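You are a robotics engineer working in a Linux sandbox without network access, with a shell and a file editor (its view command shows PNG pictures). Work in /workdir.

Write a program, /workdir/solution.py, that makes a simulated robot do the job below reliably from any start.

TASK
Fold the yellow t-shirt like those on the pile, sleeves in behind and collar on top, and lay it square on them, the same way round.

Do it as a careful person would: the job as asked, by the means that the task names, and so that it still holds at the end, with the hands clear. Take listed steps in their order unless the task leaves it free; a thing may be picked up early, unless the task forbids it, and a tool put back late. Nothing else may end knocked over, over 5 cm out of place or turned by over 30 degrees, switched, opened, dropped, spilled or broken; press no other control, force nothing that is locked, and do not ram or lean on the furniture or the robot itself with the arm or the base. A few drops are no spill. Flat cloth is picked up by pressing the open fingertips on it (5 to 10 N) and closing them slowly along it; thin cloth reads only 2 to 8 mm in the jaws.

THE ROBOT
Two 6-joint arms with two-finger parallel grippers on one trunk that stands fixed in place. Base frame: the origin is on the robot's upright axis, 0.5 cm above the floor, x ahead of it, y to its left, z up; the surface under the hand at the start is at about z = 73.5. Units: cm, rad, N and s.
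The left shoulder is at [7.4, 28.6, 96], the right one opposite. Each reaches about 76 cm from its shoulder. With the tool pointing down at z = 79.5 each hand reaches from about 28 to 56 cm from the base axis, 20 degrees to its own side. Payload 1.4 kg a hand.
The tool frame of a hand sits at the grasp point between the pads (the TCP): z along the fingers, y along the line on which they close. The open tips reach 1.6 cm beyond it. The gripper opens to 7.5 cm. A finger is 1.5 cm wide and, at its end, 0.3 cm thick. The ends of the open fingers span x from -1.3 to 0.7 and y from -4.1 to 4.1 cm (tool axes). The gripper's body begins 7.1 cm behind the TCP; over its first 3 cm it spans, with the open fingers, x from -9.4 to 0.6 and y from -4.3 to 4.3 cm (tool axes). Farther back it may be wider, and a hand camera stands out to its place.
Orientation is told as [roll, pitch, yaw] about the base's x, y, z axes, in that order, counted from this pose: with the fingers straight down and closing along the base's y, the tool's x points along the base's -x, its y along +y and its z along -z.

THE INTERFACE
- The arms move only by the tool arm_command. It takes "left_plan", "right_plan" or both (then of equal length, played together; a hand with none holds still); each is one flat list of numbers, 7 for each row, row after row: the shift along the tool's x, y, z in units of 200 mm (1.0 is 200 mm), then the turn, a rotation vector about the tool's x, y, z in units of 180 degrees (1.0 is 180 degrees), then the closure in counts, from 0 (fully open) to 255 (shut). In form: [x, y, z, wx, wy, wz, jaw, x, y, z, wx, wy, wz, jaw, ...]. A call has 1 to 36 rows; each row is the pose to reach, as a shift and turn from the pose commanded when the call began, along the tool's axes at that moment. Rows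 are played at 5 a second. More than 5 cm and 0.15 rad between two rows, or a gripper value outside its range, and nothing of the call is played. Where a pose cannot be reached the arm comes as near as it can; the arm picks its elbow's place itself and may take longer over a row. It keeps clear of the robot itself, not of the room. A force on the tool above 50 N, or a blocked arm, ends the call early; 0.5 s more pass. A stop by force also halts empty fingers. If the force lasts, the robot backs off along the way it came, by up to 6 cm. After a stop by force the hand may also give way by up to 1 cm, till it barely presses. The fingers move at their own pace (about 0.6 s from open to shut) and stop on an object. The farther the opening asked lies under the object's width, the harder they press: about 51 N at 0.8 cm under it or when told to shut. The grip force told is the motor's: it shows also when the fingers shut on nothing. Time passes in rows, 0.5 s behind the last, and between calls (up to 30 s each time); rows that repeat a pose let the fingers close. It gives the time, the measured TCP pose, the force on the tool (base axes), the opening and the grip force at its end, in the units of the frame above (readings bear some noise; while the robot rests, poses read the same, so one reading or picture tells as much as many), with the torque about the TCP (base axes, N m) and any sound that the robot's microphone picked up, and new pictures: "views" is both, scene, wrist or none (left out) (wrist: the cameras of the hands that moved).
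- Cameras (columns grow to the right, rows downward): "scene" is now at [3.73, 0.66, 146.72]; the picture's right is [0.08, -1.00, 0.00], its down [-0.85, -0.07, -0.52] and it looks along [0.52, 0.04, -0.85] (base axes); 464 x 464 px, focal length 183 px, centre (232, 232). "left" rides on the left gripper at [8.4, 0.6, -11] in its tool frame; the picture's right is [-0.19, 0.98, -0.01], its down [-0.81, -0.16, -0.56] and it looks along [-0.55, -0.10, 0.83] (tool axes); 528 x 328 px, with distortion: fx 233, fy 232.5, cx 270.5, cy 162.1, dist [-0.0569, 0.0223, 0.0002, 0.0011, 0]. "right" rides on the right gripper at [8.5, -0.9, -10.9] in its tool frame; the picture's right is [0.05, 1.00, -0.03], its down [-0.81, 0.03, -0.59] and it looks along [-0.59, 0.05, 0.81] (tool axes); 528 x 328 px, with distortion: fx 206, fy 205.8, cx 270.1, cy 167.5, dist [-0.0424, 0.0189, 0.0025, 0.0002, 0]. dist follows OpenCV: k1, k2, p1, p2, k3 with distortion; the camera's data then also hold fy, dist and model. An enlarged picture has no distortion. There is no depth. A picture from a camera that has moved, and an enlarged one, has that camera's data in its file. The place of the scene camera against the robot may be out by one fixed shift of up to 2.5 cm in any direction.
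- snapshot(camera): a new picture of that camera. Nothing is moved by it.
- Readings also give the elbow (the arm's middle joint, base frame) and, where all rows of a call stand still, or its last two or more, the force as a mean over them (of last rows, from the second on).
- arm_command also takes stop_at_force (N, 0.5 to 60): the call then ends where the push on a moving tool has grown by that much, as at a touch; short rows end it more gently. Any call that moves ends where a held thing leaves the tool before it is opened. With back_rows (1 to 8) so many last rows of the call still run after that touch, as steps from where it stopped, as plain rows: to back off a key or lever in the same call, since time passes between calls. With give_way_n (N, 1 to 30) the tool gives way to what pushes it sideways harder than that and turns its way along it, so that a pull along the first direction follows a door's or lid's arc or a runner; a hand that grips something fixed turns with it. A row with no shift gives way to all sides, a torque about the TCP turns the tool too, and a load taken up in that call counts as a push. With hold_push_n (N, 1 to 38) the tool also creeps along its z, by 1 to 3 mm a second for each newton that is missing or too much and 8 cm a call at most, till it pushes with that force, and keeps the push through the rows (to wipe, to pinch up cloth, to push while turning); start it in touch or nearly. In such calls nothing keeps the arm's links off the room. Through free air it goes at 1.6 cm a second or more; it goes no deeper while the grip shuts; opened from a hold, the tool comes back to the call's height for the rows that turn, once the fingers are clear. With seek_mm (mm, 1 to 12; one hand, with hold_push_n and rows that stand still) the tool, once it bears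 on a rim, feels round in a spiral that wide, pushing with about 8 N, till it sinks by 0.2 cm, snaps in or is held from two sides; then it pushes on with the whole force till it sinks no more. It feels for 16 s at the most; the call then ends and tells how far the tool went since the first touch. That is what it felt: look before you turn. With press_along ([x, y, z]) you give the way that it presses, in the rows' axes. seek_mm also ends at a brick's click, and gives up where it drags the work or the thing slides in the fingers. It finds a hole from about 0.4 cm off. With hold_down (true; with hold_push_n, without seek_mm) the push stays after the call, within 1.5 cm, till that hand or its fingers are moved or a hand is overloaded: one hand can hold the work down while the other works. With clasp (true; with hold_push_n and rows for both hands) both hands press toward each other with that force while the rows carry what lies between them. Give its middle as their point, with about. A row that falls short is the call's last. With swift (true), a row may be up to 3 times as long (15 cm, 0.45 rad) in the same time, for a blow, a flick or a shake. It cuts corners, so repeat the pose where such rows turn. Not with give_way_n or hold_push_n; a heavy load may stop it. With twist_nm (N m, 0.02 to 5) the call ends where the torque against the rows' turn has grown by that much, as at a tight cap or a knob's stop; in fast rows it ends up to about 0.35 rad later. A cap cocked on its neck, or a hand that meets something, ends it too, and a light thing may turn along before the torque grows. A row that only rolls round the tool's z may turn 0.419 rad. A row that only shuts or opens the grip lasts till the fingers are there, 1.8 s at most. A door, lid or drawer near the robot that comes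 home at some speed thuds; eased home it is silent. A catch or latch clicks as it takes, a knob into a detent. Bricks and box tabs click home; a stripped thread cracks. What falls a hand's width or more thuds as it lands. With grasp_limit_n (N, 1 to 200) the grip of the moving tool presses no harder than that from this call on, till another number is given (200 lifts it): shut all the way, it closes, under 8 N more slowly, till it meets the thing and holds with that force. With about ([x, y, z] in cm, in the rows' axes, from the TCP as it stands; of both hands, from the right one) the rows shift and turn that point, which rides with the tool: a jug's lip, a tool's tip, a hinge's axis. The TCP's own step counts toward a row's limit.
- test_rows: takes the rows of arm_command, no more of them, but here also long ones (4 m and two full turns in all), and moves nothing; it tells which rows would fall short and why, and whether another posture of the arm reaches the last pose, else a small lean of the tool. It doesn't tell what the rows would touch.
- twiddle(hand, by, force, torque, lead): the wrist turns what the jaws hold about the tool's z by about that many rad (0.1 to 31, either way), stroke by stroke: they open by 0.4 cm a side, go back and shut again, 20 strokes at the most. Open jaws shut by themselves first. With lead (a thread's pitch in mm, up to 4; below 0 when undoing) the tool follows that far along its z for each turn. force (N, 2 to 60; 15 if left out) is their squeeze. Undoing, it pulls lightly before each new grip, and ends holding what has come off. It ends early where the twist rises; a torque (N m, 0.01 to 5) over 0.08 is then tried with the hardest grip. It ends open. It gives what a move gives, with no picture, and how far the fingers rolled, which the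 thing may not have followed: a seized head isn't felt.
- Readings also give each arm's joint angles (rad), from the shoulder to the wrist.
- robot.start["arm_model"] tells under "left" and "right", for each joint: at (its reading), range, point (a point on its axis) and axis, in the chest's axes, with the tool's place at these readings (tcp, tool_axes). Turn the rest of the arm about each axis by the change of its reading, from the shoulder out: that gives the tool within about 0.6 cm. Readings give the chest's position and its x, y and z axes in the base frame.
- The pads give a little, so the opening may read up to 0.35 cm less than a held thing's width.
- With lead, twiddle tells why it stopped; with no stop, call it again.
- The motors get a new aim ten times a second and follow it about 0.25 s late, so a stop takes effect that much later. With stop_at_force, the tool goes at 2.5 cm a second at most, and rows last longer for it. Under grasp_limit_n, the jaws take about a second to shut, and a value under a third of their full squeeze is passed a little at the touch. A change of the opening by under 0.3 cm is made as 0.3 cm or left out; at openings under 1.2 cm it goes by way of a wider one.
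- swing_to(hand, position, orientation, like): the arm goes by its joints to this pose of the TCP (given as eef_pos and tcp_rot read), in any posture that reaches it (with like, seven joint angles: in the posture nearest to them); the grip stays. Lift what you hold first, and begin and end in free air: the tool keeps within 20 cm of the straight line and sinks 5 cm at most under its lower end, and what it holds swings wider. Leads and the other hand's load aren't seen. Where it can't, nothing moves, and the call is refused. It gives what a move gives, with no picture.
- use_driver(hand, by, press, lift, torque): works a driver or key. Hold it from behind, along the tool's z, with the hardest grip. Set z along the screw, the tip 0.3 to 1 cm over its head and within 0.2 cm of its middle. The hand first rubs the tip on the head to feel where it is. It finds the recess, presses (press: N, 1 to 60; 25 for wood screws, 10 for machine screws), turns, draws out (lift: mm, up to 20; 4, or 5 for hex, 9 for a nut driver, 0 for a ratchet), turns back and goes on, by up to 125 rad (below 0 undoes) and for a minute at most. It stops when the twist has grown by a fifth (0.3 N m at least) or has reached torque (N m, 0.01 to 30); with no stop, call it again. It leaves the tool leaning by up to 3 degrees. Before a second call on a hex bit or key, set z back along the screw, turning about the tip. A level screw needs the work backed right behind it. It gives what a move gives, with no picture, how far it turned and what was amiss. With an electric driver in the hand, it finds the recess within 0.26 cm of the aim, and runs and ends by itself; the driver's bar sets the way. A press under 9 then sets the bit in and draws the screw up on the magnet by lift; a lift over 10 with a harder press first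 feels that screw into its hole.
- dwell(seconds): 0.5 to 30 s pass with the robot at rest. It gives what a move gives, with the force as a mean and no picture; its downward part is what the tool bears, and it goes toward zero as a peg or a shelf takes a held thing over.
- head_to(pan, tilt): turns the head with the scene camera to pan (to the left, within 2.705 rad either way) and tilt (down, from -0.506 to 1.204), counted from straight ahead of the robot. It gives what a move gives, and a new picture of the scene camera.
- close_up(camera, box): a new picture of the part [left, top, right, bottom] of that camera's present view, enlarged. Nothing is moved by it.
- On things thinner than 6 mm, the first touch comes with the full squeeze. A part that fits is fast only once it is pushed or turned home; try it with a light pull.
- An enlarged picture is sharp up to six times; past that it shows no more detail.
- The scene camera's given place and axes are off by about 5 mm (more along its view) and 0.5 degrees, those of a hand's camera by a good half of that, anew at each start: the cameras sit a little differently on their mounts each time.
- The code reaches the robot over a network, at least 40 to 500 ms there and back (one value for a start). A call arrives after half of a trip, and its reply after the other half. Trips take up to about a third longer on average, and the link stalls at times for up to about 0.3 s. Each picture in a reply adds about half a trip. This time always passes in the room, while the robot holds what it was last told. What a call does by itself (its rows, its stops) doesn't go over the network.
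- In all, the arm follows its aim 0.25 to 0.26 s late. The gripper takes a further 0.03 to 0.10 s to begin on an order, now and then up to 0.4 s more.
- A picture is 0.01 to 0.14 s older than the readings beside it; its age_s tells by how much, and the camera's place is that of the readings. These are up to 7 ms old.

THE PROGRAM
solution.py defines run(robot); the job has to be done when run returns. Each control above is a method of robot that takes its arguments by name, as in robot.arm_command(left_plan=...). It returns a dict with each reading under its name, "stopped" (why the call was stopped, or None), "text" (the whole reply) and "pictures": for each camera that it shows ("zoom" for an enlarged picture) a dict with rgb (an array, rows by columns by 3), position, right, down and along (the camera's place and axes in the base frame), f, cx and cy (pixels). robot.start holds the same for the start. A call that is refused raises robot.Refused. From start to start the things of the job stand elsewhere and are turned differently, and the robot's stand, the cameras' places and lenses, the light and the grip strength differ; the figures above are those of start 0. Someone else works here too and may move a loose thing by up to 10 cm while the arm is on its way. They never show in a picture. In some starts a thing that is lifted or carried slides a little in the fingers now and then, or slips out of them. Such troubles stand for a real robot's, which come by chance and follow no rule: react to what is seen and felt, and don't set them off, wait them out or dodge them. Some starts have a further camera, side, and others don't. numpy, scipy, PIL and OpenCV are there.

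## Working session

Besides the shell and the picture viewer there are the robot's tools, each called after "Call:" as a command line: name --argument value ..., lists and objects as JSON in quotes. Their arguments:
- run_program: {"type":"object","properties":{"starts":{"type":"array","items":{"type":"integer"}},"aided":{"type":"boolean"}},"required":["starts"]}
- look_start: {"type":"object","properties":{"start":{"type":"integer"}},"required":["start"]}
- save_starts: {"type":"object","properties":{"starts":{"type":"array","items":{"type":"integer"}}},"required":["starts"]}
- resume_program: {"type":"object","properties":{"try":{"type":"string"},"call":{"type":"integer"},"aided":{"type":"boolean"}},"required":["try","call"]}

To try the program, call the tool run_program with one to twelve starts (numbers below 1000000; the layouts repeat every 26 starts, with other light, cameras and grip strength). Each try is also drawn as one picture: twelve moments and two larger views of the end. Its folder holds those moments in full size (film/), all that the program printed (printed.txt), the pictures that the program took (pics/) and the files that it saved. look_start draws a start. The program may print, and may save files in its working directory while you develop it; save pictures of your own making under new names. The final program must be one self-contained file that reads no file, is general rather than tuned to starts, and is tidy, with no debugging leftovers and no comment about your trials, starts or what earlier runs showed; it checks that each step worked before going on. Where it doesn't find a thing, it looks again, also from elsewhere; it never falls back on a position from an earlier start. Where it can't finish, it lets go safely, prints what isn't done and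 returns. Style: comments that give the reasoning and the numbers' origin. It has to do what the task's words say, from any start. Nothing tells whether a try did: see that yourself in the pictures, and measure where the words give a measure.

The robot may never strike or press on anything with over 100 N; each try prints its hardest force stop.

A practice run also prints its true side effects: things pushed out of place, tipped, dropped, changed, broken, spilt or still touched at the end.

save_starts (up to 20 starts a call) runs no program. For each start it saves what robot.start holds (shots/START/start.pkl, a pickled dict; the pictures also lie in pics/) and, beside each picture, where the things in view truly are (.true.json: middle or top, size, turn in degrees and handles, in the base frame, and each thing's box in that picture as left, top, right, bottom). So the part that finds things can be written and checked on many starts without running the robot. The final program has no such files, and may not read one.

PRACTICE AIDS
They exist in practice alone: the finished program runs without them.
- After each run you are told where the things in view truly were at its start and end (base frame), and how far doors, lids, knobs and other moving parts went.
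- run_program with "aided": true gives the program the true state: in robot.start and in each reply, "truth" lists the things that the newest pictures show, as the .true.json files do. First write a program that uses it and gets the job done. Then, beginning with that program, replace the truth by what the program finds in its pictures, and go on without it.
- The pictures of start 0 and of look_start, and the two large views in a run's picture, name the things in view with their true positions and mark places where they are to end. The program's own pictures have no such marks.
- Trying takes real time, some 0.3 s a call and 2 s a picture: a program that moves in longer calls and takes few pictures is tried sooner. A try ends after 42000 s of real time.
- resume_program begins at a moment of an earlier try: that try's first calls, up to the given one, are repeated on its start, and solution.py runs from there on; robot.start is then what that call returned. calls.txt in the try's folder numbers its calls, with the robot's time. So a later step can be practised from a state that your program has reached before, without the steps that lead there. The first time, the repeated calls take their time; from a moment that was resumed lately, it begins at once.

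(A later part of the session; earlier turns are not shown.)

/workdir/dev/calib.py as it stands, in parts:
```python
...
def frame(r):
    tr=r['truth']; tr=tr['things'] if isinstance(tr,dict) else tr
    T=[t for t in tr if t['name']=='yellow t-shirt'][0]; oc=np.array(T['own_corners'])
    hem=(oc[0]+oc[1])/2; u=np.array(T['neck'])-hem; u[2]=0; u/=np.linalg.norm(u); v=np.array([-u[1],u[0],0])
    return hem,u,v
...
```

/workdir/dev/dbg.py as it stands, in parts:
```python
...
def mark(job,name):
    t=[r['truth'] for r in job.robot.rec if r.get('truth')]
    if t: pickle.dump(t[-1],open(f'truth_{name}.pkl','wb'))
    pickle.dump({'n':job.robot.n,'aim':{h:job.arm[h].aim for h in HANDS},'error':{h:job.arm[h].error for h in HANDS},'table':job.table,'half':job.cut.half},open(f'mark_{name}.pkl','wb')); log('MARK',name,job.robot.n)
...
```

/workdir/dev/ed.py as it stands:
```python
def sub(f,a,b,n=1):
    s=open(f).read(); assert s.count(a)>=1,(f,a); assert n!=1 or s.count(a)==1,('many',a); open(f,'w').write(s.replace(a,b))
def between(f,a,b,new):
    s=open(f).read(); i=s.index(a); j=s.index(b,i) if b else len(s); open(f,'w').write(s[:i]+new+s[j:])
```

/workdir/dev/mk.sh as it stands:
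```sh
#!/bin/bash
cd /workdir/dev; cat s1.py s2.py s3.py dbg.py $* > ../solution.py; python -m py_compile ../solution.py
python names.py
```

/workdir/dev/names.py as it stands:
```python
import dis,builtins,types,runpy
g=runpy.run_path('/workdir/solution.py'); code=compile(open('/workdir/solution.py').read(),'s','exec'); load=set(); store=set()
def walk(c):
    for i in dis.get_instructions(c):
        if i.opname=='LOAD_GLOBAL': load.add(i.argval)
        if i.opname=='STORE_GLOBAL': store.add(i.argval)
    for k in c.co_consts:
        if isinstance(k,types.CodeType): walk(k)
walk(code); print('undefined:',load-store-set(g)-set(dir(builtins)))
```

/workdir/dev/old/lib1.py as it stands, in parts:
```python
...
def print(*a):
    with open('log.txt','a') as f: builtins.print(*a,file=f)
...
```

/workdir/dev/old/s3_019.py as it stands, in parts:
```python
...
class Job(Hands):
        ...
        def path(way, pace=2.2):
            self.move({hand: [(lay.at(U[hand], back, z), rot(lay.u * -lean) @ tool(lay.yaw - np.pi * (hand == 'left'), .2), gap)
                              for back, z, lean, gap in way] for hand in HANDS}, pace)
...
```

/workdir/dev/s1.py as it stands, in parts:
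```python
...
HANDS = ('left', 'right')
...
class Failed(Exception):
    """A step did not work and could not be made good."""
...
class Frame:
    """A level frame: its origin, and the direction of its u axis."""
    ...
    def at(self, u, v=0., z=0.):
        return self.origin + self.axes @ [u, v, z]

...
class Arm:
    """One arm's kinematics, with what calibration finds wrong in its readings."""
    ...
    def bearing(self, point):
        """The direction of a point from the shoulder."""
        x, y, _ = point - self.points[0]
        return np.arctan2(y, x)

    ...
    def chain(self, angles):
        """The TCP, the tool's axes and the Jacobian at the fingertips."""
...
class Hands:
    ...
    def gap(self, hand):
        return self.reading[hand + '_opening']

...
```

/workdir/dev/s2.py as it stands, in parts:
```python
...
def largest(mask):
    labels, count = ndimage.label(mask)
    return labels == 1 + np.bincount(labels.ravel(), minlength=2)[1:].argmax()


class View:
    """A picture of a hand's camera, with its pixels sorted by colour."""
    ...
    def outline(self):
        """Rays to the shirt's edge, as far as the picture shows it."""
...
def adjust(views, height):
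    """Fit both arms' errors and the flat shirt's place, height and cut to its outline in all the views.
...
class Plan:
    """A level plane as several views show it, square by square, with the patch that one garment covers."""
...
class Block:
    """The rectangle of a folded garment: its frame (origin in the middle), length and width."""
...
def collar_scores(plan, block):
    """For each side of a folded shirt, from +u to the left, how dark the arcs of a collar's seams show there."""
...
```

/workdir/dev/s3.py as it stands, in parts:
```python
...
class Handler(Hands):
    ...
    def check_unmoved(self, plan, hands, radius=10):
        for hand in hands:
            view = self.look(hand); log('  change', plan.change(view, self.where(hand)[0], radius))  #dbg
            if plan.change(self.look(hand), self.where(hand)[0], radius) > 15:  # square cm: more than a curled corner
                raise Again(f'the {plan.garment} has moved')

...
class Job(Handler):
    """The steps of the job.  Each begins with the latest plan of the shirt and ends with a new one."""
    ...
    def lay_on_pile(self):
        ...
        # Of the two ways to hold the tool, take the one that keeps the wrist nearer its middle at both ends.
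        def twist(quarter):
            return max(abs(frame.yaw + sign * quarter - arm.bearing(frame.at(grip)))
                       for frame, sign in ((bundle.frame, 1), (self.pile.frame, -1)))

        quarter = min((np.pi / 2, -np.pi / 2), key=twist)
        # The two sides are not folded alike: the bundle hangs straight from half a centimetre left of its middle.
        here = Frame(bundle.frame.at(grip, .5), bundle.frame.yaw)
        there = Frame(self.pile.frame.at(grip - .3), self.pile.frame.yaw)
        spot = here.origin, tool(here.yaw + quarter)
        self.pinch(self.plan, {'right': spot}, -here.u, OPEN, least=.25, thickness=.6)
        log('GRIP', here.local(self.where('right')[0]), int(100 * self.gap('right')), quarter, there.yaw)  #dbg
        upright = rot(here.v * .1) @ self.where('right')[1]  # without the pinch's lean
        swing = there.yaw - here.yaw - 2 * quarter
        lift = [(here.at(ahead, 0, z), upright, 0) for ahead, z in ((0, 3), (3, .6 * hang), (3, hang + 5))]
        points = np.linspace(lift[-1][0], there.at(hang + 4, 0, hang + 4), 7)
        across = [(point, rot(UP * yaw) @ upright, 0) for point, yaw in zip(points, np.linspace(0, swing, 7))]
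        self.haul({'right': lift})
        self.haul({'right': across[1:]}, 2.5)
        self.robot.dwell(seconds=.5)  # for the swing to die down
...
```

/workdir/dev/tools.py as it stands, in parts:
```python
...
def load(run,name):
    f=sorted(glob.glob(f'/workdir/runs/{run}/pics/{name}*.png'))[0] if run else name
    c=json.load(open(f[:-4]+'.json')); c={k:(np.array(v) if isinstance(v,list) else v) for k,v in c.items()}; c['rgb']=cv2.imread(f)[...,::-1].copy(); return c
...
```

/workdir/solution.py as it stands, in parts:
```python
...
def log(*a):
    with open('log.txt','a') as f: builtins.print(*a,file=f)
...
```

```bash
cd /workdir/dev && python - <<'E'
from ed import *
sub('s3.py','''        there = Frame(self.pile.frame.at(grip - .3), self.pile.frame.yaw)
''','')
sub('s3.py','''        log('GRIP',''','''        # The jaws read about 0.9.  Each further layer in them (0.1) takes half a centimetre from what hangs.
        taken = 5 * (np.clip(self.gap('right'), .7, 1.2) - .9)
        there = Frame(self.pile.frame.at(grip - .7 + taken), self.pile.frame.yaw)  # hanging draws it out by 0.7
        log('GRIP',''')
sub('s3.py','> 15:  # square cm: more than a curled corner','> 18:  # square cm: more than a curled corner')
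E
cat > final.sh <<'E'
#!/bin/bash
cd /workdir/dev; cat s1.py s2.py s3.py | grep -v '#dbg$' | python -c "
import sys,re
s=sys.stdin.read(); s=re.sub(r'\n+(# -{20})',r'\n\n\n\1',s); open('../solution.py','w').write(s.rstrip()+'\n')"; python names.py
E
chmod +x final.sh; ./final.sh; awk 'length>120' ../solution.py; grep -nE 'log\(|draw\(|mark\(|peek|VAR|dbg|open\(|pickle' ../solution.py; wc ../solution.py; python -m pyflakes ../solution.py 2>&1 | head; for i in 1 2 3; do cp s$i.py old/s${i}_038.py; done
```

```text
undefined: set()
301:        logs = np.log(cv2.GaussianBlur(self.rgb.astype(np.float32), (0, 0), .8) + 4)
  996  7435 56192 ../solution.py
python3.13: No module named pyflakes
```

Call:
run_program --starts '[208,209,210,211,212,213,214,215,216,217,218,219]'

```text
start 208: the program ran to its end; ended at 380 s after 175 calls; force stops 0; side effects: none; picture: runs/038_start208/film.png
truly, at the start (base frame, cm): yellow t-shirt middle [49.4, -4.1, 73.7], its own corners (two of the hem, then the upper outer ends) [[29.2, 11.4, 73.6], [28.6, -18.7, 73.7], [59.1, -27.3, 73.8], [60.0, 18.7, 73.8]], the middle of its top edge [67.4, -4.4, 73.6], 100% lying open; folded teal t-shirt middle [29.6, -41.2, 76.4]; folded pink t-shirt middle [29.0, -40.7, 74.4]
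truly, at the end (base frame, cm): yellow t-shirt middle [29.2, -40.6, 77.5], its own corners (two of the hem, then the upper outer ends) [[38.8, -34.0, 76.7], [37.1, -47.0, 77.4], [31.2, -37.0, 77.7], [30.8, -46.4, 77.8]], the middle of its top edge [39.5, -42.5, 77.5], 27% lying open; folded teal t-shirt middle [29.5, -41.1, 75.7]; folded pink t-shirt middle [29.0, -40.7, 74.2]; table bell middle [50.6, -66.4, 78.4], turned 57.0 degrees
The shirt lies on the pile: its size is off by 1.0 cm, its edges by up to 1.1 cm, and cloth sticks out by up to 0.9 cm.

start 209: the program ran to its end; ended at 343 s after 175 calls; force stops 0; side effects: none; picture: runs/038_start209/film.png
truly, at the start (base frame, cm): yellow t-shirt middle [45.6, -3.5, 73.3], its own corners (two of the hem, then the upper outer ends) [[27.1, 13.9, 73.3], [23.5, -16.0, 73.3], [52.9, -27.6, 73.4], [58.4, 18.1, 73.4]], the middle of its top edge [63.5, -5.7, 73.3], 100% lying open; folded teal t-shirt middle [36.0, -47.8, 76.0]; folded pink t-shirt middle [35.7, -47.0, 74.0]
truly, at the end (base frame, cm): yellow t-shirt middle [34.1, -47.5, 77.1], its own corners (two of the hem, then the upper outer ends) [[45.3, -46.5, 78.2], [40.1, -55.5, 77.4], [36.1, -45.3, 76.3], [34.6, -52.8, 77.5]], the middle of its top edge [42.9, -52.7, 77.0], 29% lying open; folded teal t-shirt middle [35.8, -47.8, 75.4]; folded pink t-shirt middle [35.6, -47.0, 73.8]
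The shirt lies on the pile: its size is off by 1.2 cm, its edges by up to 1.3 cm, and cloth sticks out by up to 1.3 cm.

start 210: the program ran to its end; ended at 309 s after 175 calls; force stops 0; side effects: none; picture: runs/038_start210/film.png
truly, at the start (base frame, cm): yellow t-shirt middle [47.0, -2.8, 74.0], its own corners (two of the hem, then the upper outer ends) [[29.4, 15.5, 73.9], [24.3, -14.2, 74.0], [53.1, -27.2, 74.0], [60.8, 18.2, 74.0]], the middle of its top edge [64.8, -5.8, 73.9], 100% lying open; folded teal t-shirt middle [36.2, -37.6, 76.7]; folded pink t-shirt middle [36.0, -36.7, 74.7]
truly, at the end (base frame, cm): yellow t-shirt middle [35.0, -37.4, 78.1], its own corners (two of the hem, then the upper outer ends) [[46.6, -37.7, 78.5], [41.6, -44.8, 78.2], [36.0, -34.1, 77.5], [34.9, -42.8, 78.4]], the middle of its top edge [43.4, -42.9, 78.2], 27% lying open; folded teal t-shirt middle [36.0, -37.6, 76.2]; folded pink t-shirt middle [35.9, -36.8, 74.5]
The shirt lies on the pile: its size is off by 0.6 cm, its edges by up to 0.3 cm, and cloth sticks out by up to 0.8 cm.

start 211: the program ran to its end; ended at 302 s after 175 calls; force stops 0; side effects: none; picture: runs/038_start211/film.png
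truly, at the start (base frame, cm): yellow t-shirt middle [46.9, 0.1, 74.3], its own corners (two of the hem, then the upper outer ends) [[25.7, 14.1, 74.2], [27.3, -16.0, 74.3], [58.2, -22.3, 74.4], [55.8, 23.6, 74.4]], the middle of its top edge [64.9, 1.1, 74.2], 100% lying open; folded teal t-shirt middle [33.7, -35.5, 77.0]; folded pink t-shirt middle [33.0, -36.0, 75.0]; table bell middle [30.4, 43.4, 79.0], turned 31.0 degrees
truly, at the end (base frame, cm): yellow t-shirt middle [33.5, -36.9, 78.1], its own corners (two of the hem, then the upper outer ends) [[30.1, -25.3, 78.9], [39.4, -29.1, 78.4], [29.9, -37.0, 77.3], [38.2, -35.1, 78.5]], the middle of its top edge [35.9, -26.9, 78.2], 28% lying open; folded teal t-shirt middle [33.7, -35.5, 76.4]; folded pink t-shirt middle [33.0, -36.0, 74.8]; table bell middle [30.4, 43.4, 79.0], turned 31.0 degrees
The shirt lies on the pile: its size is off by 1.1 cm, its edges by up to 0.7 cm, and cloth sticks out by up to 0.9 cm.

start 212: the program ran to its end; ended at 316 s after 175 calls; force stops 0; side effects: none; picture: runs/038_start212/film.png
truly, at the start (base frame, cm): yellow t-shirt middle [48.4, 12.2, 74.0], its own corners (two of the hem, then the upper outer ends) [[27.3, 26.4, 74.0], [28.6, -3.7, 74.0], [59.5, -10.3, 74.1], [57.5, 35.7, 74.1]], the middle of its top edge [66.4, 13.0, 73.9], 100% lying open; folded teal t-shirt middle [40.4, -29.0, 76.7]; folded pink t-shirt middle [39.5, -29.1, 74.7]
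truly, at the end (base frame, cm): yellow t-shirt middle [39.1, -30.9, 77.9], its own corners (two of the hem, then the upper outer ends) [[41.5, -19.6, 77.8], [46.7, -26.8, 78.6], [35.9, -27.3, 77.8], [44.8, -31.9, 78.2]], the middle of its top edge [46.0, -23.3, 78.0], 28% lying open; folded teal t-shirt middle [40.3, -29.1, 76.2]; folded pink t-shirt middle [39.5, -29.1, 74.6]; descaler canister middle [40.7, 55.7, 79.8], turned -74.0 degrees
The shirt lies on the pile: its size is off by 0.7 cm, its edges by up to 1.4 cm, and cloth sticks out by up to 1.1 cm.

start 213: the program ran to its end; ended at 359 s after 175 calls; force stops 0; side effects: none; picture: runs/038_start213/film.png
truly, at the start (base frame, cm): yellow t-shirt middle [43.2, 2.6, 74.0], its own corners (two of the hem, then the upper outer ends) [[24.4, 19.8, 74.0], [21.2, -10.1, 74.0], [50.7, -21.4, 74.1], [55.7, 24.4, 74.1]], the middle of its top edge [61.1, 0.6, 74.0], 100% lying open; table bell middle [32.7, 43.9, 78.7], turned -160.0 degrees; folded teal t-shirt middle [33.1, -34.7, 76.7]; folded pink t-shirt middle [32.5, -34.2, 74.7]; soap flakes packet middle [75.9, 33.7, 84.8], turned -93.0 degrees
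truly, at the end (base frame, cm): yellow t-shirt middle [31.6, -36.2, 78.1], its own corners (two of the hem, then the upper outer ends) [[41.9, -31.6, 78.4], [40.5, -41.7, 78.2], [31.8, -31.7, 77.7], [34.7, -41.0, 79.1]], the middle of its top edge [41.8, -36.3, 77.9], 27% lying open; folded teal t-shirt middle [33.0, -34.8, 76.3]; folded pink t-shirt middle [32.4, -34.2, 74.6]; table bell middle [32.7, 43.9, 78.7], turned -160.0 degrees; tin pail middle [60.4, -60.2, 81.3], turned -78.0 degrees
The shirt lies on the pile: its size is off by 1.0 cm, its edges by up to 1.1 cm, and cloth sticks out by up to 1.0 cm.

start 214: the program ran to its end; ended at 351 s after 175 calls; force stops 0; side effects: none; picture: runs/038_start214/film.png
truly, at the start (base frame, cm): yellow t-shirt middle [40.0, 2.7, 75.0], its own corners (two of the hem, then the upper outer ends) [[17.9, 15.2, 75.0], [21.5, -14.7, 75.0], [52.8, -19.0, 75.1], [47.3, 26.7, 75.1]], the middle of its top edge [57.9, 4.8, 74.9], 100% lying open; folded teal t-shirt middle [33.0, -38.6, 77.7]; folded pink t-shirt middle [32.4, -38.1, 75.7]
truly, at the end (base frame, cm): yellow t-shirt middle [30.6, -39.3, 79.0], its own corners (two of the hem, then the upper outer ends) [[41.2, -34.7, 80.0], [40.0, -42.8, 79.5], [30.5, -33.6, 78.9], [32.6, -44.4, 79.3]], the middle of its top edge [40.5, -39.8, 79.6], 26% lying open; folded teal t-shirt middle [32.9, -38.7, 77.2]; folded pink t-shirt middle [32.4, -38.1, 75.6]; bluing bottle middle [43.7, -66.0, 81.8], turned 72.0 degrees; canning jar middle [62.7, -57.1, 81.1], turned -168.0 degrees; starch packet middle [68.4, 51.8, 83.8], turned -70.0 degrees
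The shirt lies on the pile: its size is off by 1.0 cm, its edges by up to 1.7 cm, and cloth sticks out by up to 0.7 cm.

start 215: the program ran to its end; ended at 315 s after 175 calls; force stops 0; side effects: none; picture: runs/038_start215/film.png
truly, at the start (base frame, cm): yellow t-shirt middle [44.9, 2.2, 74.8], its own corners (two of the hem, then the upper outer ends) [[20.3, 8.4, 74.8], [31.6, -19.5, 74.8], [63.0, -15.4, 74.9], [45.7, 27.3, 74.9]], the middle of its top edge [61.7, 8.9, 74.7], 100% lying open; folded teal t-shirt middle [44.0, -40.1, 77.5]; folded pink t-shirt middle [43.3, -40.6, 75.5]; tin pail middle [39.1, 51.4, 82.1], turned -142.0 degrees
truly, at the end (base frame, cm): yellow t-shirt middle [43.3, -43.3, 78.9], its own corners (two of the hem, then the upper outer ends) [[41.6, -31.8, 79.0], [49.3, -36.3, 79.1], [40.4, -42.9, 78.2], [48.6, -42.3, 79.7]], the middle of its top edge [46.9, -33.6, 78.7], 28% lying open; tin pail middle [39.1, 51.4, 82.1], turned -142.0 degrees; folded teal t-shirt middle [44.0, -40.2, 77.1]; folded pink t-shirt middle [43.3, -40.6, 75.4]
The shirt lies on the pile: its size is off by 0.6 cm, its edges by up to 2.0 cm, and cloth sticks out by up to 0.5 cm.

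start 216: the program ran to its end; ended at 91 s after 69 calls; force stops 0; side effects: none; picture: runs/038_start216/film.png
truly, at the start (base frame, cm): yellow t-shirt middle [42.4, -10.3, 73.5], its own corners (two of the hem, then the upper outer ends) [[21.3, 3.9, 73.5], [22.7, -26.2, 73.5], [53.6, -32.8, 73.6], [51.5, 13.2, 73.6]], the middle of its top edge [60.4, -9.5, 73.5], 100% lying open; folded teal t-shirt middle [24.2, -54.4, 76.2]; folded pink t-shirt middle [24.1, -53.6, 74.3]
truly, at the end (base frame, cm): yellow t-shirt middle [42.4, -10.3, 73.5], its own corners (two of the hem, then the upper outer ends) [[21.3, 3.9, 73.5], [22.7, -26.2, 73.5], [53.6, -32.8, 73.6], [51.5, 13.2, 73.6]], the middle of its top edge [60.4, -9.5, 73.5], 100% lying open; folded teal t-shirt middle [24.2, -54.4, 76.2]; folded pink t-shirt middle [24.1, -53.6, 74.3]
Not done: find pile, turn over, fold second side, crease sides, fold in half, crease fold, lay on pile, smooth, check result (the pile and its collar are not to be made out).

start 217: the program ran to its end; ended at 331 s after 176 calls; force stops 0; side effects: none; picture: runs/038_start217/film.png
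truly, at the start (base frame, cm): yellow t-shirt middle [45.2, 1.1, 73.8], its own corners (two of the hem, then the upper outer ends) [[31.0, 22.2, 73.8], [20.8, -6.1, 73.8], [46.9, -24.0, 73.9], [62.5, 19.3, 73.9]], the middle of its top edge [62.2, -5.0, 73.8], 100% lying open; folded teal t-shirt middle [27.6, -31.0, 76.5]; folded pink t-shirt middle [26.9, -30.6, 74.6]
truly, at the end (base frame, cm): yellow t-shirt middle [25.6, -31.7, 77.6], its own corners (two of the hem, then the upper outer ends) [[35.2, -24.0, 77.8], [34.2, -35.0, 77.7], [25.4, -28.0, 77.0], [28.2, -35.7, 77.9]], the middle of its top edge [36.0, -31.5, 78.0], 29% lying open; folded teal t-shirt middle [27.5, -31.2, 76.0]; folded pink t-shirt middle [26.8, -30.6, 74.4]; table bell middle [27.0, -59.7, 78.5], turned -37.0 degrees
The shirt lies on the pile: its size is off by 1.1 cm, its edges by up to 1.1 cm, and cloth sticks out by up to 0.8 cm.

start 218: the program ran to its end; ended at 350 s after 177 calls; force stops 0; side effects: none; picture: runs/038_start218/film.png
truly, at the start (base frame, cm): yellow t-shirt middle [49.2, 3.4, 74.9], its own corners (two of the hem, then the upper outer ends) [[31.0, 21.2, 74.9], [26.7, -8.6, 75.0], [55.9, -20.8, 75.0], [62.4, 24.7, 75.0]], the middle of its top edge [67.0, 0.8, 74.9], 100% lying open; tin pail middle [45.6, 50.3, 82.2], turned 139.0 degrees; folded teal t-shirt middle [38.3, -39.3, 77.6]; folded pink t-shirt middle [37.7, -38.7, 75.7]
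truly, at the end (base frame, cm): yellow t-shirt middle [36.1, -39.4, 78.9], its own corners (two of the hem, then the upper outer ends) [[47.2, -35.5, 79.9], [45.6, -45.5, 80.1], [35.3, -35.4, 78.5], [38.2, -44.1, 79.2]], the middle of its top edge [45.5, -41.3, 79.3], 29% lying open; folded teal t-shirt middle [38.1, -39.4, 77.2]; folded pink t-shirt middle [37.7, -38.8, 75.5]; tin pail middle [45.6, 50.3, 82.2], turned 139.0 degrees
The shirt lies on the pile: its size is off by 1.0 cm, its edges by up to 1.4 cm, and cloth sticks out by up to 0.9 cm.

start 219: the program ran to its end; ended at 315 s after 175 calls; force stops 0; side effects: none; picture: runs/038_start219/film.png
truly, at the start (base frame, cm): yellow t-shirt middle [44.3, 5.1, 74.2], its own corners (two of the hem, then the upper outer ends) [[21.2, 15.7, 74.2], [27.3, -13.8, 74.3], [58.9, -15.4, 74.3], [49.6, 29.7, 74.3]], the middle of its top edge [62.0, 8.7, 74.2], 100% lying open; folded teal t-shirt middle [34.4, -43.3, 76.9]; folded pink t-shirt middle [34.0, -42.5, 75.0]
truly, at the end (base frame, cm): yellow t-shirt middle [31.8, -42.9, 78.0], its own corners (two of the hem, then the upper outer ends) [[43.4, -43.1, 78.9], [37.3, -55.2, 79.0], [33.3, -38.0, 77.6], [32.7, -47.9, 78.0]], the middle of its top edge [40.5, -47.4, 78.4], 29% lying open; folded teal t-shirt middle [34.2, -43.3, 76.4]; folded pink t-shirt middle [34.0, -42.5, 74.8]; detergent jug middle [50.8, 54.3, 86.0], turned -97.0 degrees
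The shirt lies on the pile: its size is off by 1.3 cm, its edges by up to 1.6 cm, and cloth sticks out by up to 0.8 cm.
```

```bash
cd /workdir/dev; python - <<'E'
import cv2,glob,numpy as np
f=sorted(glob.glob('/workdir/runs/038_start216/pics/*_right.png')); print(len(f))
ims=[cv2.resize(cv2.imread(x),(396,246)) for x in f[10:18]]
cv2.imwrite('/workdir/dev/v.png',np.vstack([np.hstack(ims[:4]),np.hstack(ims[4:])]))
E
sed -n '39,70p' ../runs/038_start216/calls.txt | cut -c1-60 | tr '\n' ';'; cat $(ls ../runs/038_start216/pics/*_right.json | sed -n 11p)
```

```text
24
39 45.8 s arm_command;40 48.8 s arm_command;41 48.9 s snapshot;42 50.7 s arm_command;43 50.8 s snapshot;44 54.9 s arm_command;45 55.0 s snapshot;46 58.0 s arm_command;47 58.1 s snapshot;48 61.2 s arm_command;49 61.4 s snapshot;50 62.5 s arm_command;51 62.6 s snapshot;52 65.7 s arm_command;53 65.8 s snapshot;54 69.0 s arm_command;55 69.1 s snapshot;56 70.3 s arm_command;57 70.4 s snapshot;58 73.5 s arm_command;59 73.6 s snapshot;60 76.7 s arm_command;61 76.8 s snapshot;62 78.0 s arm_command;63 78.1 s snapshot;64 81.2 s arm_command;65 81.3 s snapshot;66 84.4 s arm_command;67 84.5 s snapshot;68 85.7 s arm_command;69 91.2 s arm_command;{"position": [31.97, -17.9, 109.23], "right": [0.9259, 0.3737, 0.0554], "down": [0.2085, -0.6276, 0.75], "along": [0.3152, -0.6829, -0.659], "f": 234.6, "cx": 254.1, "cy": 158.6, "fy": 234.8, "dist": [-0.0585, 0.0308, -0.0009, 0.0007, 0], "model": "radial", "age_s": 0.03}
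```

View /workdir/dev/v.png

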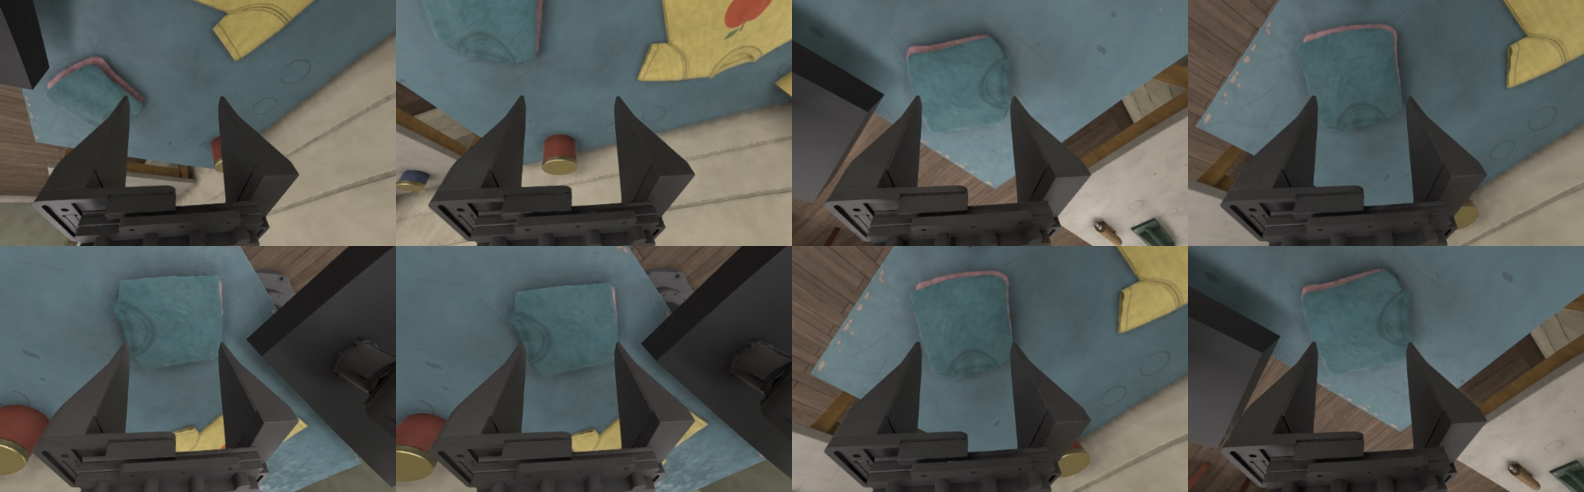

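Call:
save_starts --starts '[117,216,5060,5061,5062,5063,5064,5065,5066,5067,5068,5069,5070,5071,5072,5073,5074,5075,5076,5077]'

```text
shots/117: start.pkl, pics/000_scene.true.json, pics/000_right.true.json, pics/000_left.true.json
shots/216: start.pkl, pics/000_scene.true.json, pics/000_right.true.json, pics/000_left.true.json
shots/5060: start.pkl, pics/000_scene.true.json, pics/000_right.true.json, pics/000_left.true.json
shots/5061: start.pkl, pics/000_scene.true.json, pics/000_right.true.json, pics/000_left.true.json
shots/5062: start.pkl, pics/000_scene.true.json, pics/000_right.true.json, pics/000_left.true.json
shots/5063: start.pkl, pics/000_scene.true.json, pics/000_right.true.json, pics/000_left.true.json
shots/5064: start.pkl, pics/000_scene.true.json, pics/000_right.true.json, pics/000_left.true.json
shots/5065: start.pkl, pics/000_scene.true.json, pics/000_right.true.json, pics/000_left.true.json
shots/5066: start.pkl, pics/000_scene.true.json, pics/000_right.true.json, pics/000_left.true.json
shots/5067: start.pkl, pics/000_scene.true.json, pics/000_right.true.json, pics/000_left.true.json
shots/5068: start.pkl, pics/000_scene.true.json, pics/000_right.true.json, pics/000_left.true.json
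shots/5069: start.pkl, pics/000_scene.true.json, pics/000_right.true.json, pics/000_left.true.json
shots/5070: start.pkl, pics/000_scene.true.json, pics/000_right.true.json, pics/000_left.true.json
shots/5071: start.pkl, pics/000_scene.true.json, pics/000_right.true.json, pics/000_left.true.json
shots/5072: start.pkl, pics/000_scene.true.json, pics/000_right.true.json, pics/000_left.true.json
shots/5073: start.pkl, pics/000_scene.true.json, pics/000_right.true.json, pics/000_left.true.json
shots/5074: start.pkl, pics/000_scene.true.json, pics/000_right.true.json, pics/000_left.true.json
shots/5075: start.pkl, pics/000_scene.true.json, pics/000_right.true.json, pics/000_left.true.json
shots/5076: start.pkl, pics/000_scene.true.json, pics/000_right.true.json, pics/000_left.true.json
shots/5077: start.pkl, pics/000_scene.true.json, pics/000_right.true.json, pics/000_left.true.json
```

```bash
cd /workdir/dev && ls ../shots/5001 ../shots/5001/pics; head -c 900 ../shots/5001/pics/000_scene.true.json
```

```text
../shots/5001:
pics
start.pkl

../shots/5001/pics:
000_left.json
000_left.png
000_left.true.json
000_right.json
000_right.png
000_right.true.json
000_scene.json
000_scene.png
000_scene.true.json
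{"time_s": 0.0, "things": [{"name": "yellow t-shirt", "centre": [45.2, 1.1, 73.8], "corners": [[46.9, -24.0, 73.9], [62.5, 19.3, 73.9], [31.0, 22.2, 73.8], [20.8, -6.1, 73.8]], "top_z": 74.5, "own_corners": [[31.0, 22.2, 73.8], [20.8, -6.1, 73.8], [46.9, -24.0, 73.9], [62.5, 19.3, 73.9]], "lies_open": 1.0, "neck": [62.2, -5.0, 73.8], "box": [166, 163, 290, 265]}, {"name": "folded teal t-shirt", "centre": [27.6, -31.0, 76.5], "corners": [[18.8, -39.1, 76.3], [36.4, -38.4, 77.1], [33.7, -21.9, 77.2], [16.6, -26.3, 76.5]], "top_z": 77.6, "box": [288, 214, 352, 268]}, {"name": "folded pink t-shirt", "centre": [26.9, -30.6, 74.6], "corners": [[18.1, -38.0, 74.3], [34.9, -38.0, 75.4], [33.1, -22.0, 75.3], [16.6, -25.5, 74.6]], "top_z": 75.6, "box": [288, 232, 346, 268]}]}
```

```bash
cd /workdir/dev && cat > ct.py <<'E'
import glob,json,cv2,numpy as np
np.set_printoptions(precision=2,suppress=True,linewidth=200)
out=[]
for d in glob.glob('/workdir/shots/*/pics'):
    c=json.load(open(d+'/000_scene.json')); T={t['name']:t for t in json.load(open(d+'/000_scene.true.json'))['things']}
    if 'folded teal t-shirt' not in T or 'yellow t-shirt' not in T: continue
    L=np.log(cv2.imread(d+'/000_scene.png')[...,::-1].astype(np.float32)+4); F=[]
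    for name,rad,z,a in (('folded teal t-shirt',np.linspace(1,6,8),1,np.linspace(0,6.28,40)),('folded teal t-shirt',np.linspace(14,17,8),-3,np.linspace(-1.5,0,40)),('yellow t-shirt',np.linspace(8,12,8),0,np.linspace(0,6.28,40))):
        a=a[:,None]; P=np.array(T[name]['centre'])+np.dstack([rad*np.cos(a),rad*np.sin(a),0*a*rad+z])-c['position']; q=P@np.array([c['right'],c['down'],c['along']]).T
        px=np.float32(q[...,:2]/q[...,2:]*c['f']+[c['cx'],c['cy']]); l=cv2.remap(L,px,None,1).reshape(-1,3); F.append(np.median(np.c_[l[:,0]-l[:,1],l[:,1]-l[:,2],l[:,1]],0))
    out.append(np.r_[int(d.split('/')[-2]),F[0]-F[1],F[2]-F[1]])
o=np.array(out); o=o[~np.isin(o[:,0]%26,(10,13,19))|(o[:,0]==117)]; print(len(o)); print(o[np.argsort(o[:,2]-o[:,1])][:12]); print(o[np.argsort(o[:,5])][:4]); print(o[np.argsort(o[:,4])][[0,-2,-1]])
E
python ct.py
```

```text
94
[[ 216.      0.18    0.07    0.37    0.25    0.67    0.36]
 [5053.      0.01   -0.03   -0.06    0.02   -0.02   -0.04]
 [5023.     -0.     -0.04    0.14    0.01   -0.02    0.07]
 [5033.     -0.01   -0.01    0.06    0.      0.01    0.02]
 [5000.      0.08    0.08    0.16    0.28    0.64    0.06]
 [5012.     -0.03   -0.      0.04    0.02    0.02   -0.04]
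 [5025.     -0.2    -0.16   -0.26    0.05    0.43   -0.17]
 [5070.     -0.01    0.03    0.01    0.01    0.04   -0.12]
 [ 117.     -0.14    0.01   -0.19    0.25    0.55    0.13]
 [5004.     -0.21    0.02   -0.01    0.23    0.63    0.32]
 [5042.     -0.18    0.05   -0.14    0.26    0.56    0.16]
 [5034.     -0.21    0.03    0.05    0.23    0.64    0.39]]
[[5053.      0.01   -0.03   -0.06    0.02   -0.02   -0.04]
 [5023.     -0.     -0.04    0.14    0.01   -0.02    0.07]
 [5033.     -0.01   -0.01    0.06    0.      0.01    0.02]
 [5012.     -0.03   -0.      0.04    0.02    0.02   -0.04]]
[[5033.     -0.01   -0.01    0.06    0.      0.01    0.02]
 [5058.     -0.34    0.17   -0.      0.35    0.83    0.19]
 [5072.     -0.3     0.16   -0.12    0.35    0.6     0.14]]
```

```bash
cd /workdir/dev && cat > x4.py <<'E'

def turn_over(self): mark(self,'found'); raise Failed('stop here')
Job.turn_over=turn_over
E
./mk.sh x4.py
```

```text
undefined: set()
```

Call:
run_program --starts '[216,117,5025,5042]' --aided true

```text
start 216: the program ran to its end; ended at 65 s after 51 calls; force stops 0; side effects: none; picture: runs/040_start216/film.png
truly, at the start (base frame, cm): yellow t-shirt middle [42.4, -10.3, 73.5], its own corners (two of the hem, then the upper outer ends) [[21.3, 3.9, 73.5], [22.7, -26.2, 73.5], [53.6, -32.8, 73.6], [51.5, 13.2, 73.6]], the middle of its top edge [60.4, -9.5, 73.5], 100% lying open; folded teal t-shirt middle [24.2, -54.4, 76.2]; folded pink t-shirt middle [24.1, -53.6, 74.3]
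truly, at the end (base frame, cm): yellow t-shirt middle [42.4, -10.3, 73.5], its own corners (two of the hem, then the upper outer ends) [[21.3, 3.9, 73.5], [22.7, -26.2, 73.5], [53.6, -32.8, 73.6], [51.5, 13.2, 73.6]], the middle of its top edge [60.4, -9.5, 73.5], 100% lying open; folded teal t-shirt middle [24.2, -54.4, 76.2]; folded pink t-shirt middle [24.1, -53.6, 74.3]
Not done: turn over, fold second side, crease sides, fold in half, crease fold, lay on pile, smooth, check result (stop here).

start 117: the program ran to its end; ended at 87 s after 51 calls; force stops 0; side effects: none; picture: runs/040_start117/film.png
truly, at the start (base frame, cm): yellow t-shirt middle [41.5, -0.6, 74.1], its own corners (two of the hem, then the upper outer ends) [[19.2, 11.6, 74.0], [23.2, -18.2, 74.1], [54.5, -22.1, 74.1], [48.5, 23.5, 74.1]], the middle of its top edge [59.4, 1.8, 74.0], 100% lying open; folded teal t-shirt middle [34.8, -40.2, 76.7]; folded pink t-shirt middle [34.0, -39.8, 74.8]; round canister middle [42.8, 47.6, 78.8], turned 161.0 degrees; plastic cup middle [66.1, -44.7, 79.9], turned 177.0 degrees
truly, at the end (base frame, cm): yellow t-shirt middle [41.5, -0.6, 74.1], its own corners (two of the hem, then the upper outer ends) [[19.2, 11.6, 74.0], [23.2, -18.2, 74.1], [54.5, -22.1, 74.1], [48.5, 23.5, 74.1]], the middle of its top edge [59.4, 1.8, 74.0], 100% lying open; folded teal t-shirt middle [34.8, -40.2, 76.7]; folded pink t-shirt middle [34.0, -39.8, 74.8]; round canister middle [42.8, 47.6, 78.8], turned 161.0 degrees; plastic cup middle [66.1, -44.7, 79.9], turned 177.0 degrees
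Not done: turn over, fold second side, crease sides, fold in half, crease fold, lay on pile, smooth, check result (stop here).

start 5025: the program ran to its end; ended at 74 s after 51 calls; force stops 0; side effects: none; picture: runs/040_start5025/film.png
truly, at the start (base frame, cm): yellow t-shirt middle [44.9, 2.2, 74.8], its own corners (two of the hem, then the upper outer ends) [[20.3, 8.4, 74.8], [31.6, -19.5, 74.8], [63.0, -15.4, 74.9], [45.7, 27.3, 74.9]], the middle of its top edge [61.7, 8.9, 74.7], 100% lying open; tin pail middle [39.1, 51.4, 82.1], turned -142.0 degrees; folded teal t-shirt middle [44.0, -40.1, 77.5]; folded pink t-shirt middle [43.3, -40.6, 75.5]
truly, at the end (base frame, cm): yellow t-shirt middle [44.9, 2.2, 74.8], its own corners (two of the hem, then the upper outer ends) [[20.3, 8.4, 74.8], [31.6, -19.5, 74.8], [63.0, -15.4, 74.9], [45.7, 27.3, 74.9]], the middle of its top edge [61.7, 8.9, 74.7], 100% lying open; folded teal t-shirt middle [44.0, -40.1, 77.5]; tin pail middle [39.1, 51.4, 82.1], turned -142.0 degrees; folded pink t-shirt middle [43.3, -40.6, 75.5]
Not done: turn over, fold second side, crease sides, fold in half, crease fold, lay on pile, smooth, check result (stop here).

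start 5042: the program ran to its end; ended at 70 s after 51 calls; force stops 0; side effects: none; picture: runs/040_start5042/film.png
truly, at the start (base frame, cm): yellow t-shirt middle [46.7, 9.2, 74.1], its own corners (two of the hem, then the upper outer ends) [[24.6, 21.8, 74.0], [28.1, -8.1, 74.1], [59.4, -12.4, 74.1], [54.0, 33.3, 74.1]], the middle of its top edge [64.6, 11.3, 74.0], 100% lying open; folded teal t-shirt middle [48.5, -28.3, 76.7]; folded pink t-shirt middle [47.8, -28.8, 74.8]
truly, at the end (base frame, cm): yellow t-shirt middle [46.7, 9.2, 74.1], its own corners (two of the hem, then the upper outer ends) [[24.6, 21.8, 74.0], [28.1, -8.1, 74.1], [59.4, -12.4, 74.1], [54.0, 33.3, 74.1]], the middle of its top edge [64.6, 11.3, 74.0], 100% lying open; folded teal t-shirt middle [48.5, -28.3, 76.7]; folded pink t-shirt middle [47.8, -28.8, 74.8]; starch packet middle [57.0, 58.4, 82.8], turned 146.0 degrees
Not done: turn over, fold second side, crease sides, fold in half, crease fold, lay on pile, smooth, check result (stop here).
```

```bash
cd /workdir/dev && grep -h PILE ../runs/040_start*/log.txt | sed -E 's/([0-9]\.[0-9])[0-9]+/\1/g'; cat > plain.py <<'E'
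# Views of a run of the clean build (needs save_starts of that start)
from replay import *
class Plain:
    def __init__(s,name):
        s.d=f'/workdir/runs/{name}/'; s.start=pickle.load(open(f'/workdir/shots/{name.split("start")[-1]}/start.pkl','rb')); s.arm={h:Arm(s.start,h) for h in HANDS}
        s.files={h:sorted(glob.glob(s.d+f'pics/*_{h}.png'))[1:] for h in HANDS}
        s.mount={h:View(s.start['pictures'][h],s.start,s.arm[h]).mount for h in HANDS}
        if not os.path.exists(s.d+'cal.pkl'):
            views=[v for v in (s.view(h,i) for h in HANDS for i in range(9)) if len(v.outline())>30]; e,sh,cut,m=adjust(views,73.5); assert np.percentile(m,80)<1,m
            pickle.dump((e,sh.origin[2]-.3),open(s.d+'cal.pkl','wb'))
        e,s.table=pickle.load(open(s.d+'cal.pkl','rb'))
        for h,x in zip(HANDS,e): s.arm[h].error=x
    def view(s,h,i):
        f=s.files[h][i]; c=json.load(open(f[:-4]+'.json')); c['rgb']=cv2.imread(f)[...,::-1].copy(); a=s.arm[h]
        R=np.array([c[k] for k in('right','down','along')]).T@s.mount[h][1].T; U,_,V=np.linalg.svd(R); R=U@V; p=c['position']-R@s.mount[h][0]
        def miss(q): t,r,_=a.chain(q); return np.r_[t-p,20*(r-R).ravel()]
        q=min((least_squares(miss,np.r_[a.bearing(p),.6,1.2,.9,1.57,w],bounds=(a.range[:,0]-.3,a.range[:,1]+.3)) for w in(-1.5,0,1.5)),key=lambda f:f.cost).x
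        M=R@np.diag([-1.,1,-1]); rpy=[np.arctan2(M[2,1],M[2,2]),-np.arcsin(M[2,0]),np.arctan2(M[1,0],M[0,0])]; J=np.zeros(7); J[a.real]=q
        return View(c,{h+'_eef_pos':p,h+'_tcp_rot':rpy,h+'_joint angles':J,h+'_opening':7.5},a)
E
cat > p216.py <<'E'
from plain import *
r=Plain('038_start216'); ims=[]
for k in (11,14,17,20):
    V=[r.view('right',i) for i in range(k,k+3)]; plan=Plan(V,np.r_[24.5,-54.5,r.table+3],22,'pile')
    b=min((Block(plan,a) for a in(0,.8)),key=lambda b:np.ptp(b.points[:,:2],axis=0).prod()); print(round(plan.area),b.frame.origin,round(b.frame.yaw,2),round(b.length,1),round(b.width,1),collar_scores(plan,b)*1000)
for v in V:
    im=np.uint8(np.clip(v.rgb*1.6,0,255))[...,::-1].copy(); cv2.drawContours(im,cv2.findContours(np.uint8(v.pile),cv2.RETR_LIST,1)[0],-1,(0,0,255),1); ims.append(im)
cv2.imwrite('v.png',np.hstack(ims))
E
python p216.py
```

```text
PILE [ 35.  -40.8  76.2] 16.1 18.1 16.4 [47.5 12.1  7.7  9.8]
PILE [ 23.7 -54.9  76. ] -45.3 18.1 15.8 [30.3 16.5  8.4  7.5]
PILE [ 43.7 -41.   76.6] -15.4 16.8 18.0 [ 9.3 51.  11.4  8.9]
PILE [ 47.5 -28.8  76.4] -3.7 16.8 18.0 [10.8 44.6 11.5  8.2]
271 [ 23.65 -54.93  76.  ] -0.8 17.9 16.0 [26.22 18.18  8.98  7.15]
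269 [ 23.61 -54.93  76.  ] -0.79 18.0 15.8 [25.78 21.66  8.33  8.22]
268 [ 23.62 -54.92  76.  ] -0.79 17.9 15.9 [22.95 18.13  8.32  7.56]
270 [ 23.6  -55.01  76.  ] -0.8 18.1 15.7 [27.79 20.18  7.99  9.52]
```

View /workdir/dev/v.png

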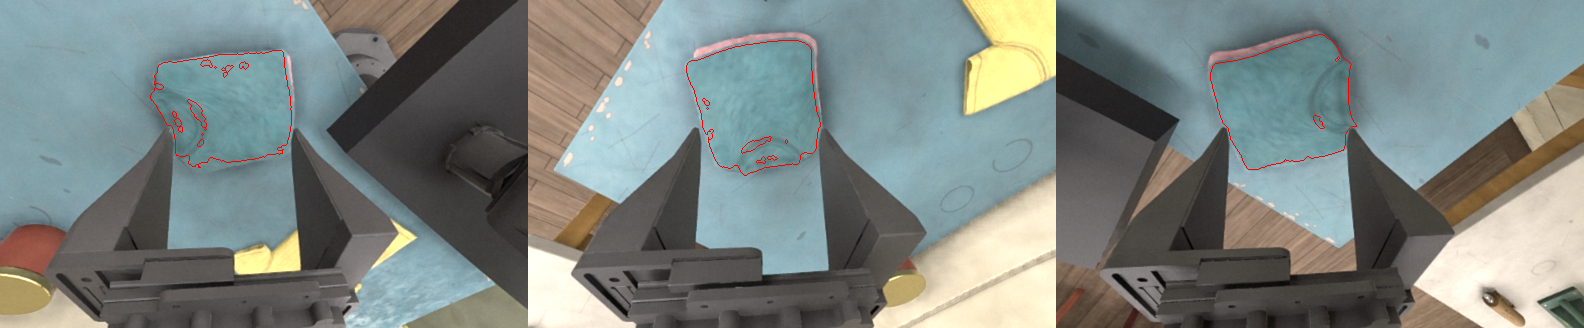

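```bash
cd /workdir/dev && export OMP_NUM_THREADS=1; python - <<'E'
from ed import *
between('s2.py','''        # Most of what is cool''','''        self.shade''','''        # Most of what is more blue than red is the table.  The pile's teal top is no redder than that, and greener
        # by 0.15 to 0.6 with the light and the dyes, while the table itself varies by 0.05.
        cool = (red + yellow < -.06) & self.clear
        greener, redder = (x - np.percentile(x[cool] if cool.any() else x, 40) for x in (yellow - red, red))
        teal = cv2.GaussianBlur(greener * (redder < .03), (0, 0), .8)
        core = largest(ndimage.binary_opening((teal > .08) & self.clear, iterations=3))
        level = np.median(teal[core]) if core.any() else 1.
        self.pile = ndimage.binary_fill_holes(ndimage.binary_opening(teal > max(.42 * level, .06), iterations=2))
''')
E
python p216.py; python pe.py new.npy; python - <<'E'
import numpy as np
np.set_printoptions(precision=2,suppress=True,linewidth=200)
n=np.load('new.npy'); print(n[np.argsort(n[:,8])[:4]]); print(n[np.argsort(-n[:,2])[:3]])
E
```

```text
288 [ 23.83 -54.97  76.  ] 0.84 16.6 18.1 [17.06  9.39 10.96 45.3 ]
287 [ 23.85 -54.94  76.  ] 0.83 16.5 18.2 [17.41  8.55 12.09 46.88]
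286 [ 23.85 -54.89  76.  ] 0.85 16.4 18.1 [16.76  8.14 10.37 44.94]
287 [ 23.86 -54.89  76.  ] 0.84 16.4 18.2 [16.6   8.18 11.72 45.61]
start rough_area rough_off dx dy L W yaw ratio change
[  0.   149.13   0.09  -0.12  -0.1   17.6   16.07  -1.     2.28   0.  ]
[212.07 301.75   0.63  -0.    -0.01  18.27  16.73   0.18   3.61   2.24]
[5042.    330.75    4.52    0.12    0.09   18.75   17.11    1.57    5.19    8.64]
[828.38  24.4    0.64   0.04   0.05   0.23   0.18   0.82   0.67   1.94]
[[117.   303.16   0.36  -0.06  -0.08  18.16  16.5    0.28   3.72    nan]]
[2.28 2.31 2.44 2.49 2.52]
[[ 60.   149.13   4.52   0.    -0.01  18.39  16.96  -0.74   2.28   5.08]
 [  8.   316.57   0.57   0.01   0.01  18.28  16.64  -0.75   2.31   4.61]
 [216.   284.49   0.98   0.12   0.06  18.06  16.61  -0.74   2.44    nan]
 [  3.   308.32   0.62  -0.04  -0.07  18.36  16.96   1.39   2.49   2.14]]
[[ 60.   149.13   4.52   0.    -0.01  18.39  16.96  -0.74   2.28   5.08]
 [ 61.   237.51   2.46  -0.04  -0.04  18.66  16.86   0.15   3.22   4.27]
 [  9.   241.65   2.31  -0.     0.01  18.61  17.01   0.15   3.67   1.37]]
```

View /workdir/dev/v.png

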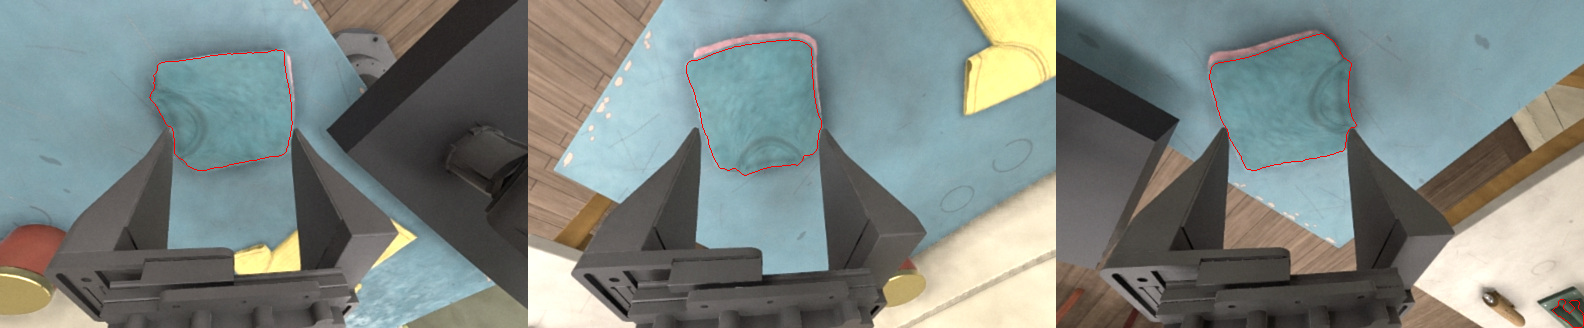

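Call:
save_starts --starts '[208,209,210,211,212,213,214,215,217,218,219]'

```text
shots/208: start.pkl, pics/000_scene.true.json, pics/000_right.true.json, pics/000_left.true.json
shots/209: start.pkl, pics/000_scene.true.json, pics/000_right.true.json, pics/000_left.true.json
shots/210: start.pkl, pics/000_scene.true.json, pics/000_right.true.json, pics/000_left.true.json
shots/211: start.pkl, pics/000_scene.true.json, pics/000_right.true.json, pics/000_left.true.json
shots/212: start.pkl, pics/000_scene.true.json, pics/000_right.true.json, pics/000_left.true.json
shots/213: start.pkl, pics/000_scene.true.json, pics/000_right.true.json, pics/000_left.true.json
shots/214: start.pkl, pics/000_scene.true.json, pics/000_right.true.json, pics/000_left.true.json
shots/215: start.pkl, pics/000_scene.true.json, pics/000_right.true.json, pics/000_left.true.json
shots/217: start.pkl, pics/000_scene.true.json, pics/000_right.true.json, pics/000_left.true.json
shots/218: start.pkl, pics/000_scene.true.json, pics/000_right.true.json, pics/000_left.true.json
shots/219: start.pkl, pics/000_scene.true.json, pics/000_right.true.json, pics/000_left.true.json
```

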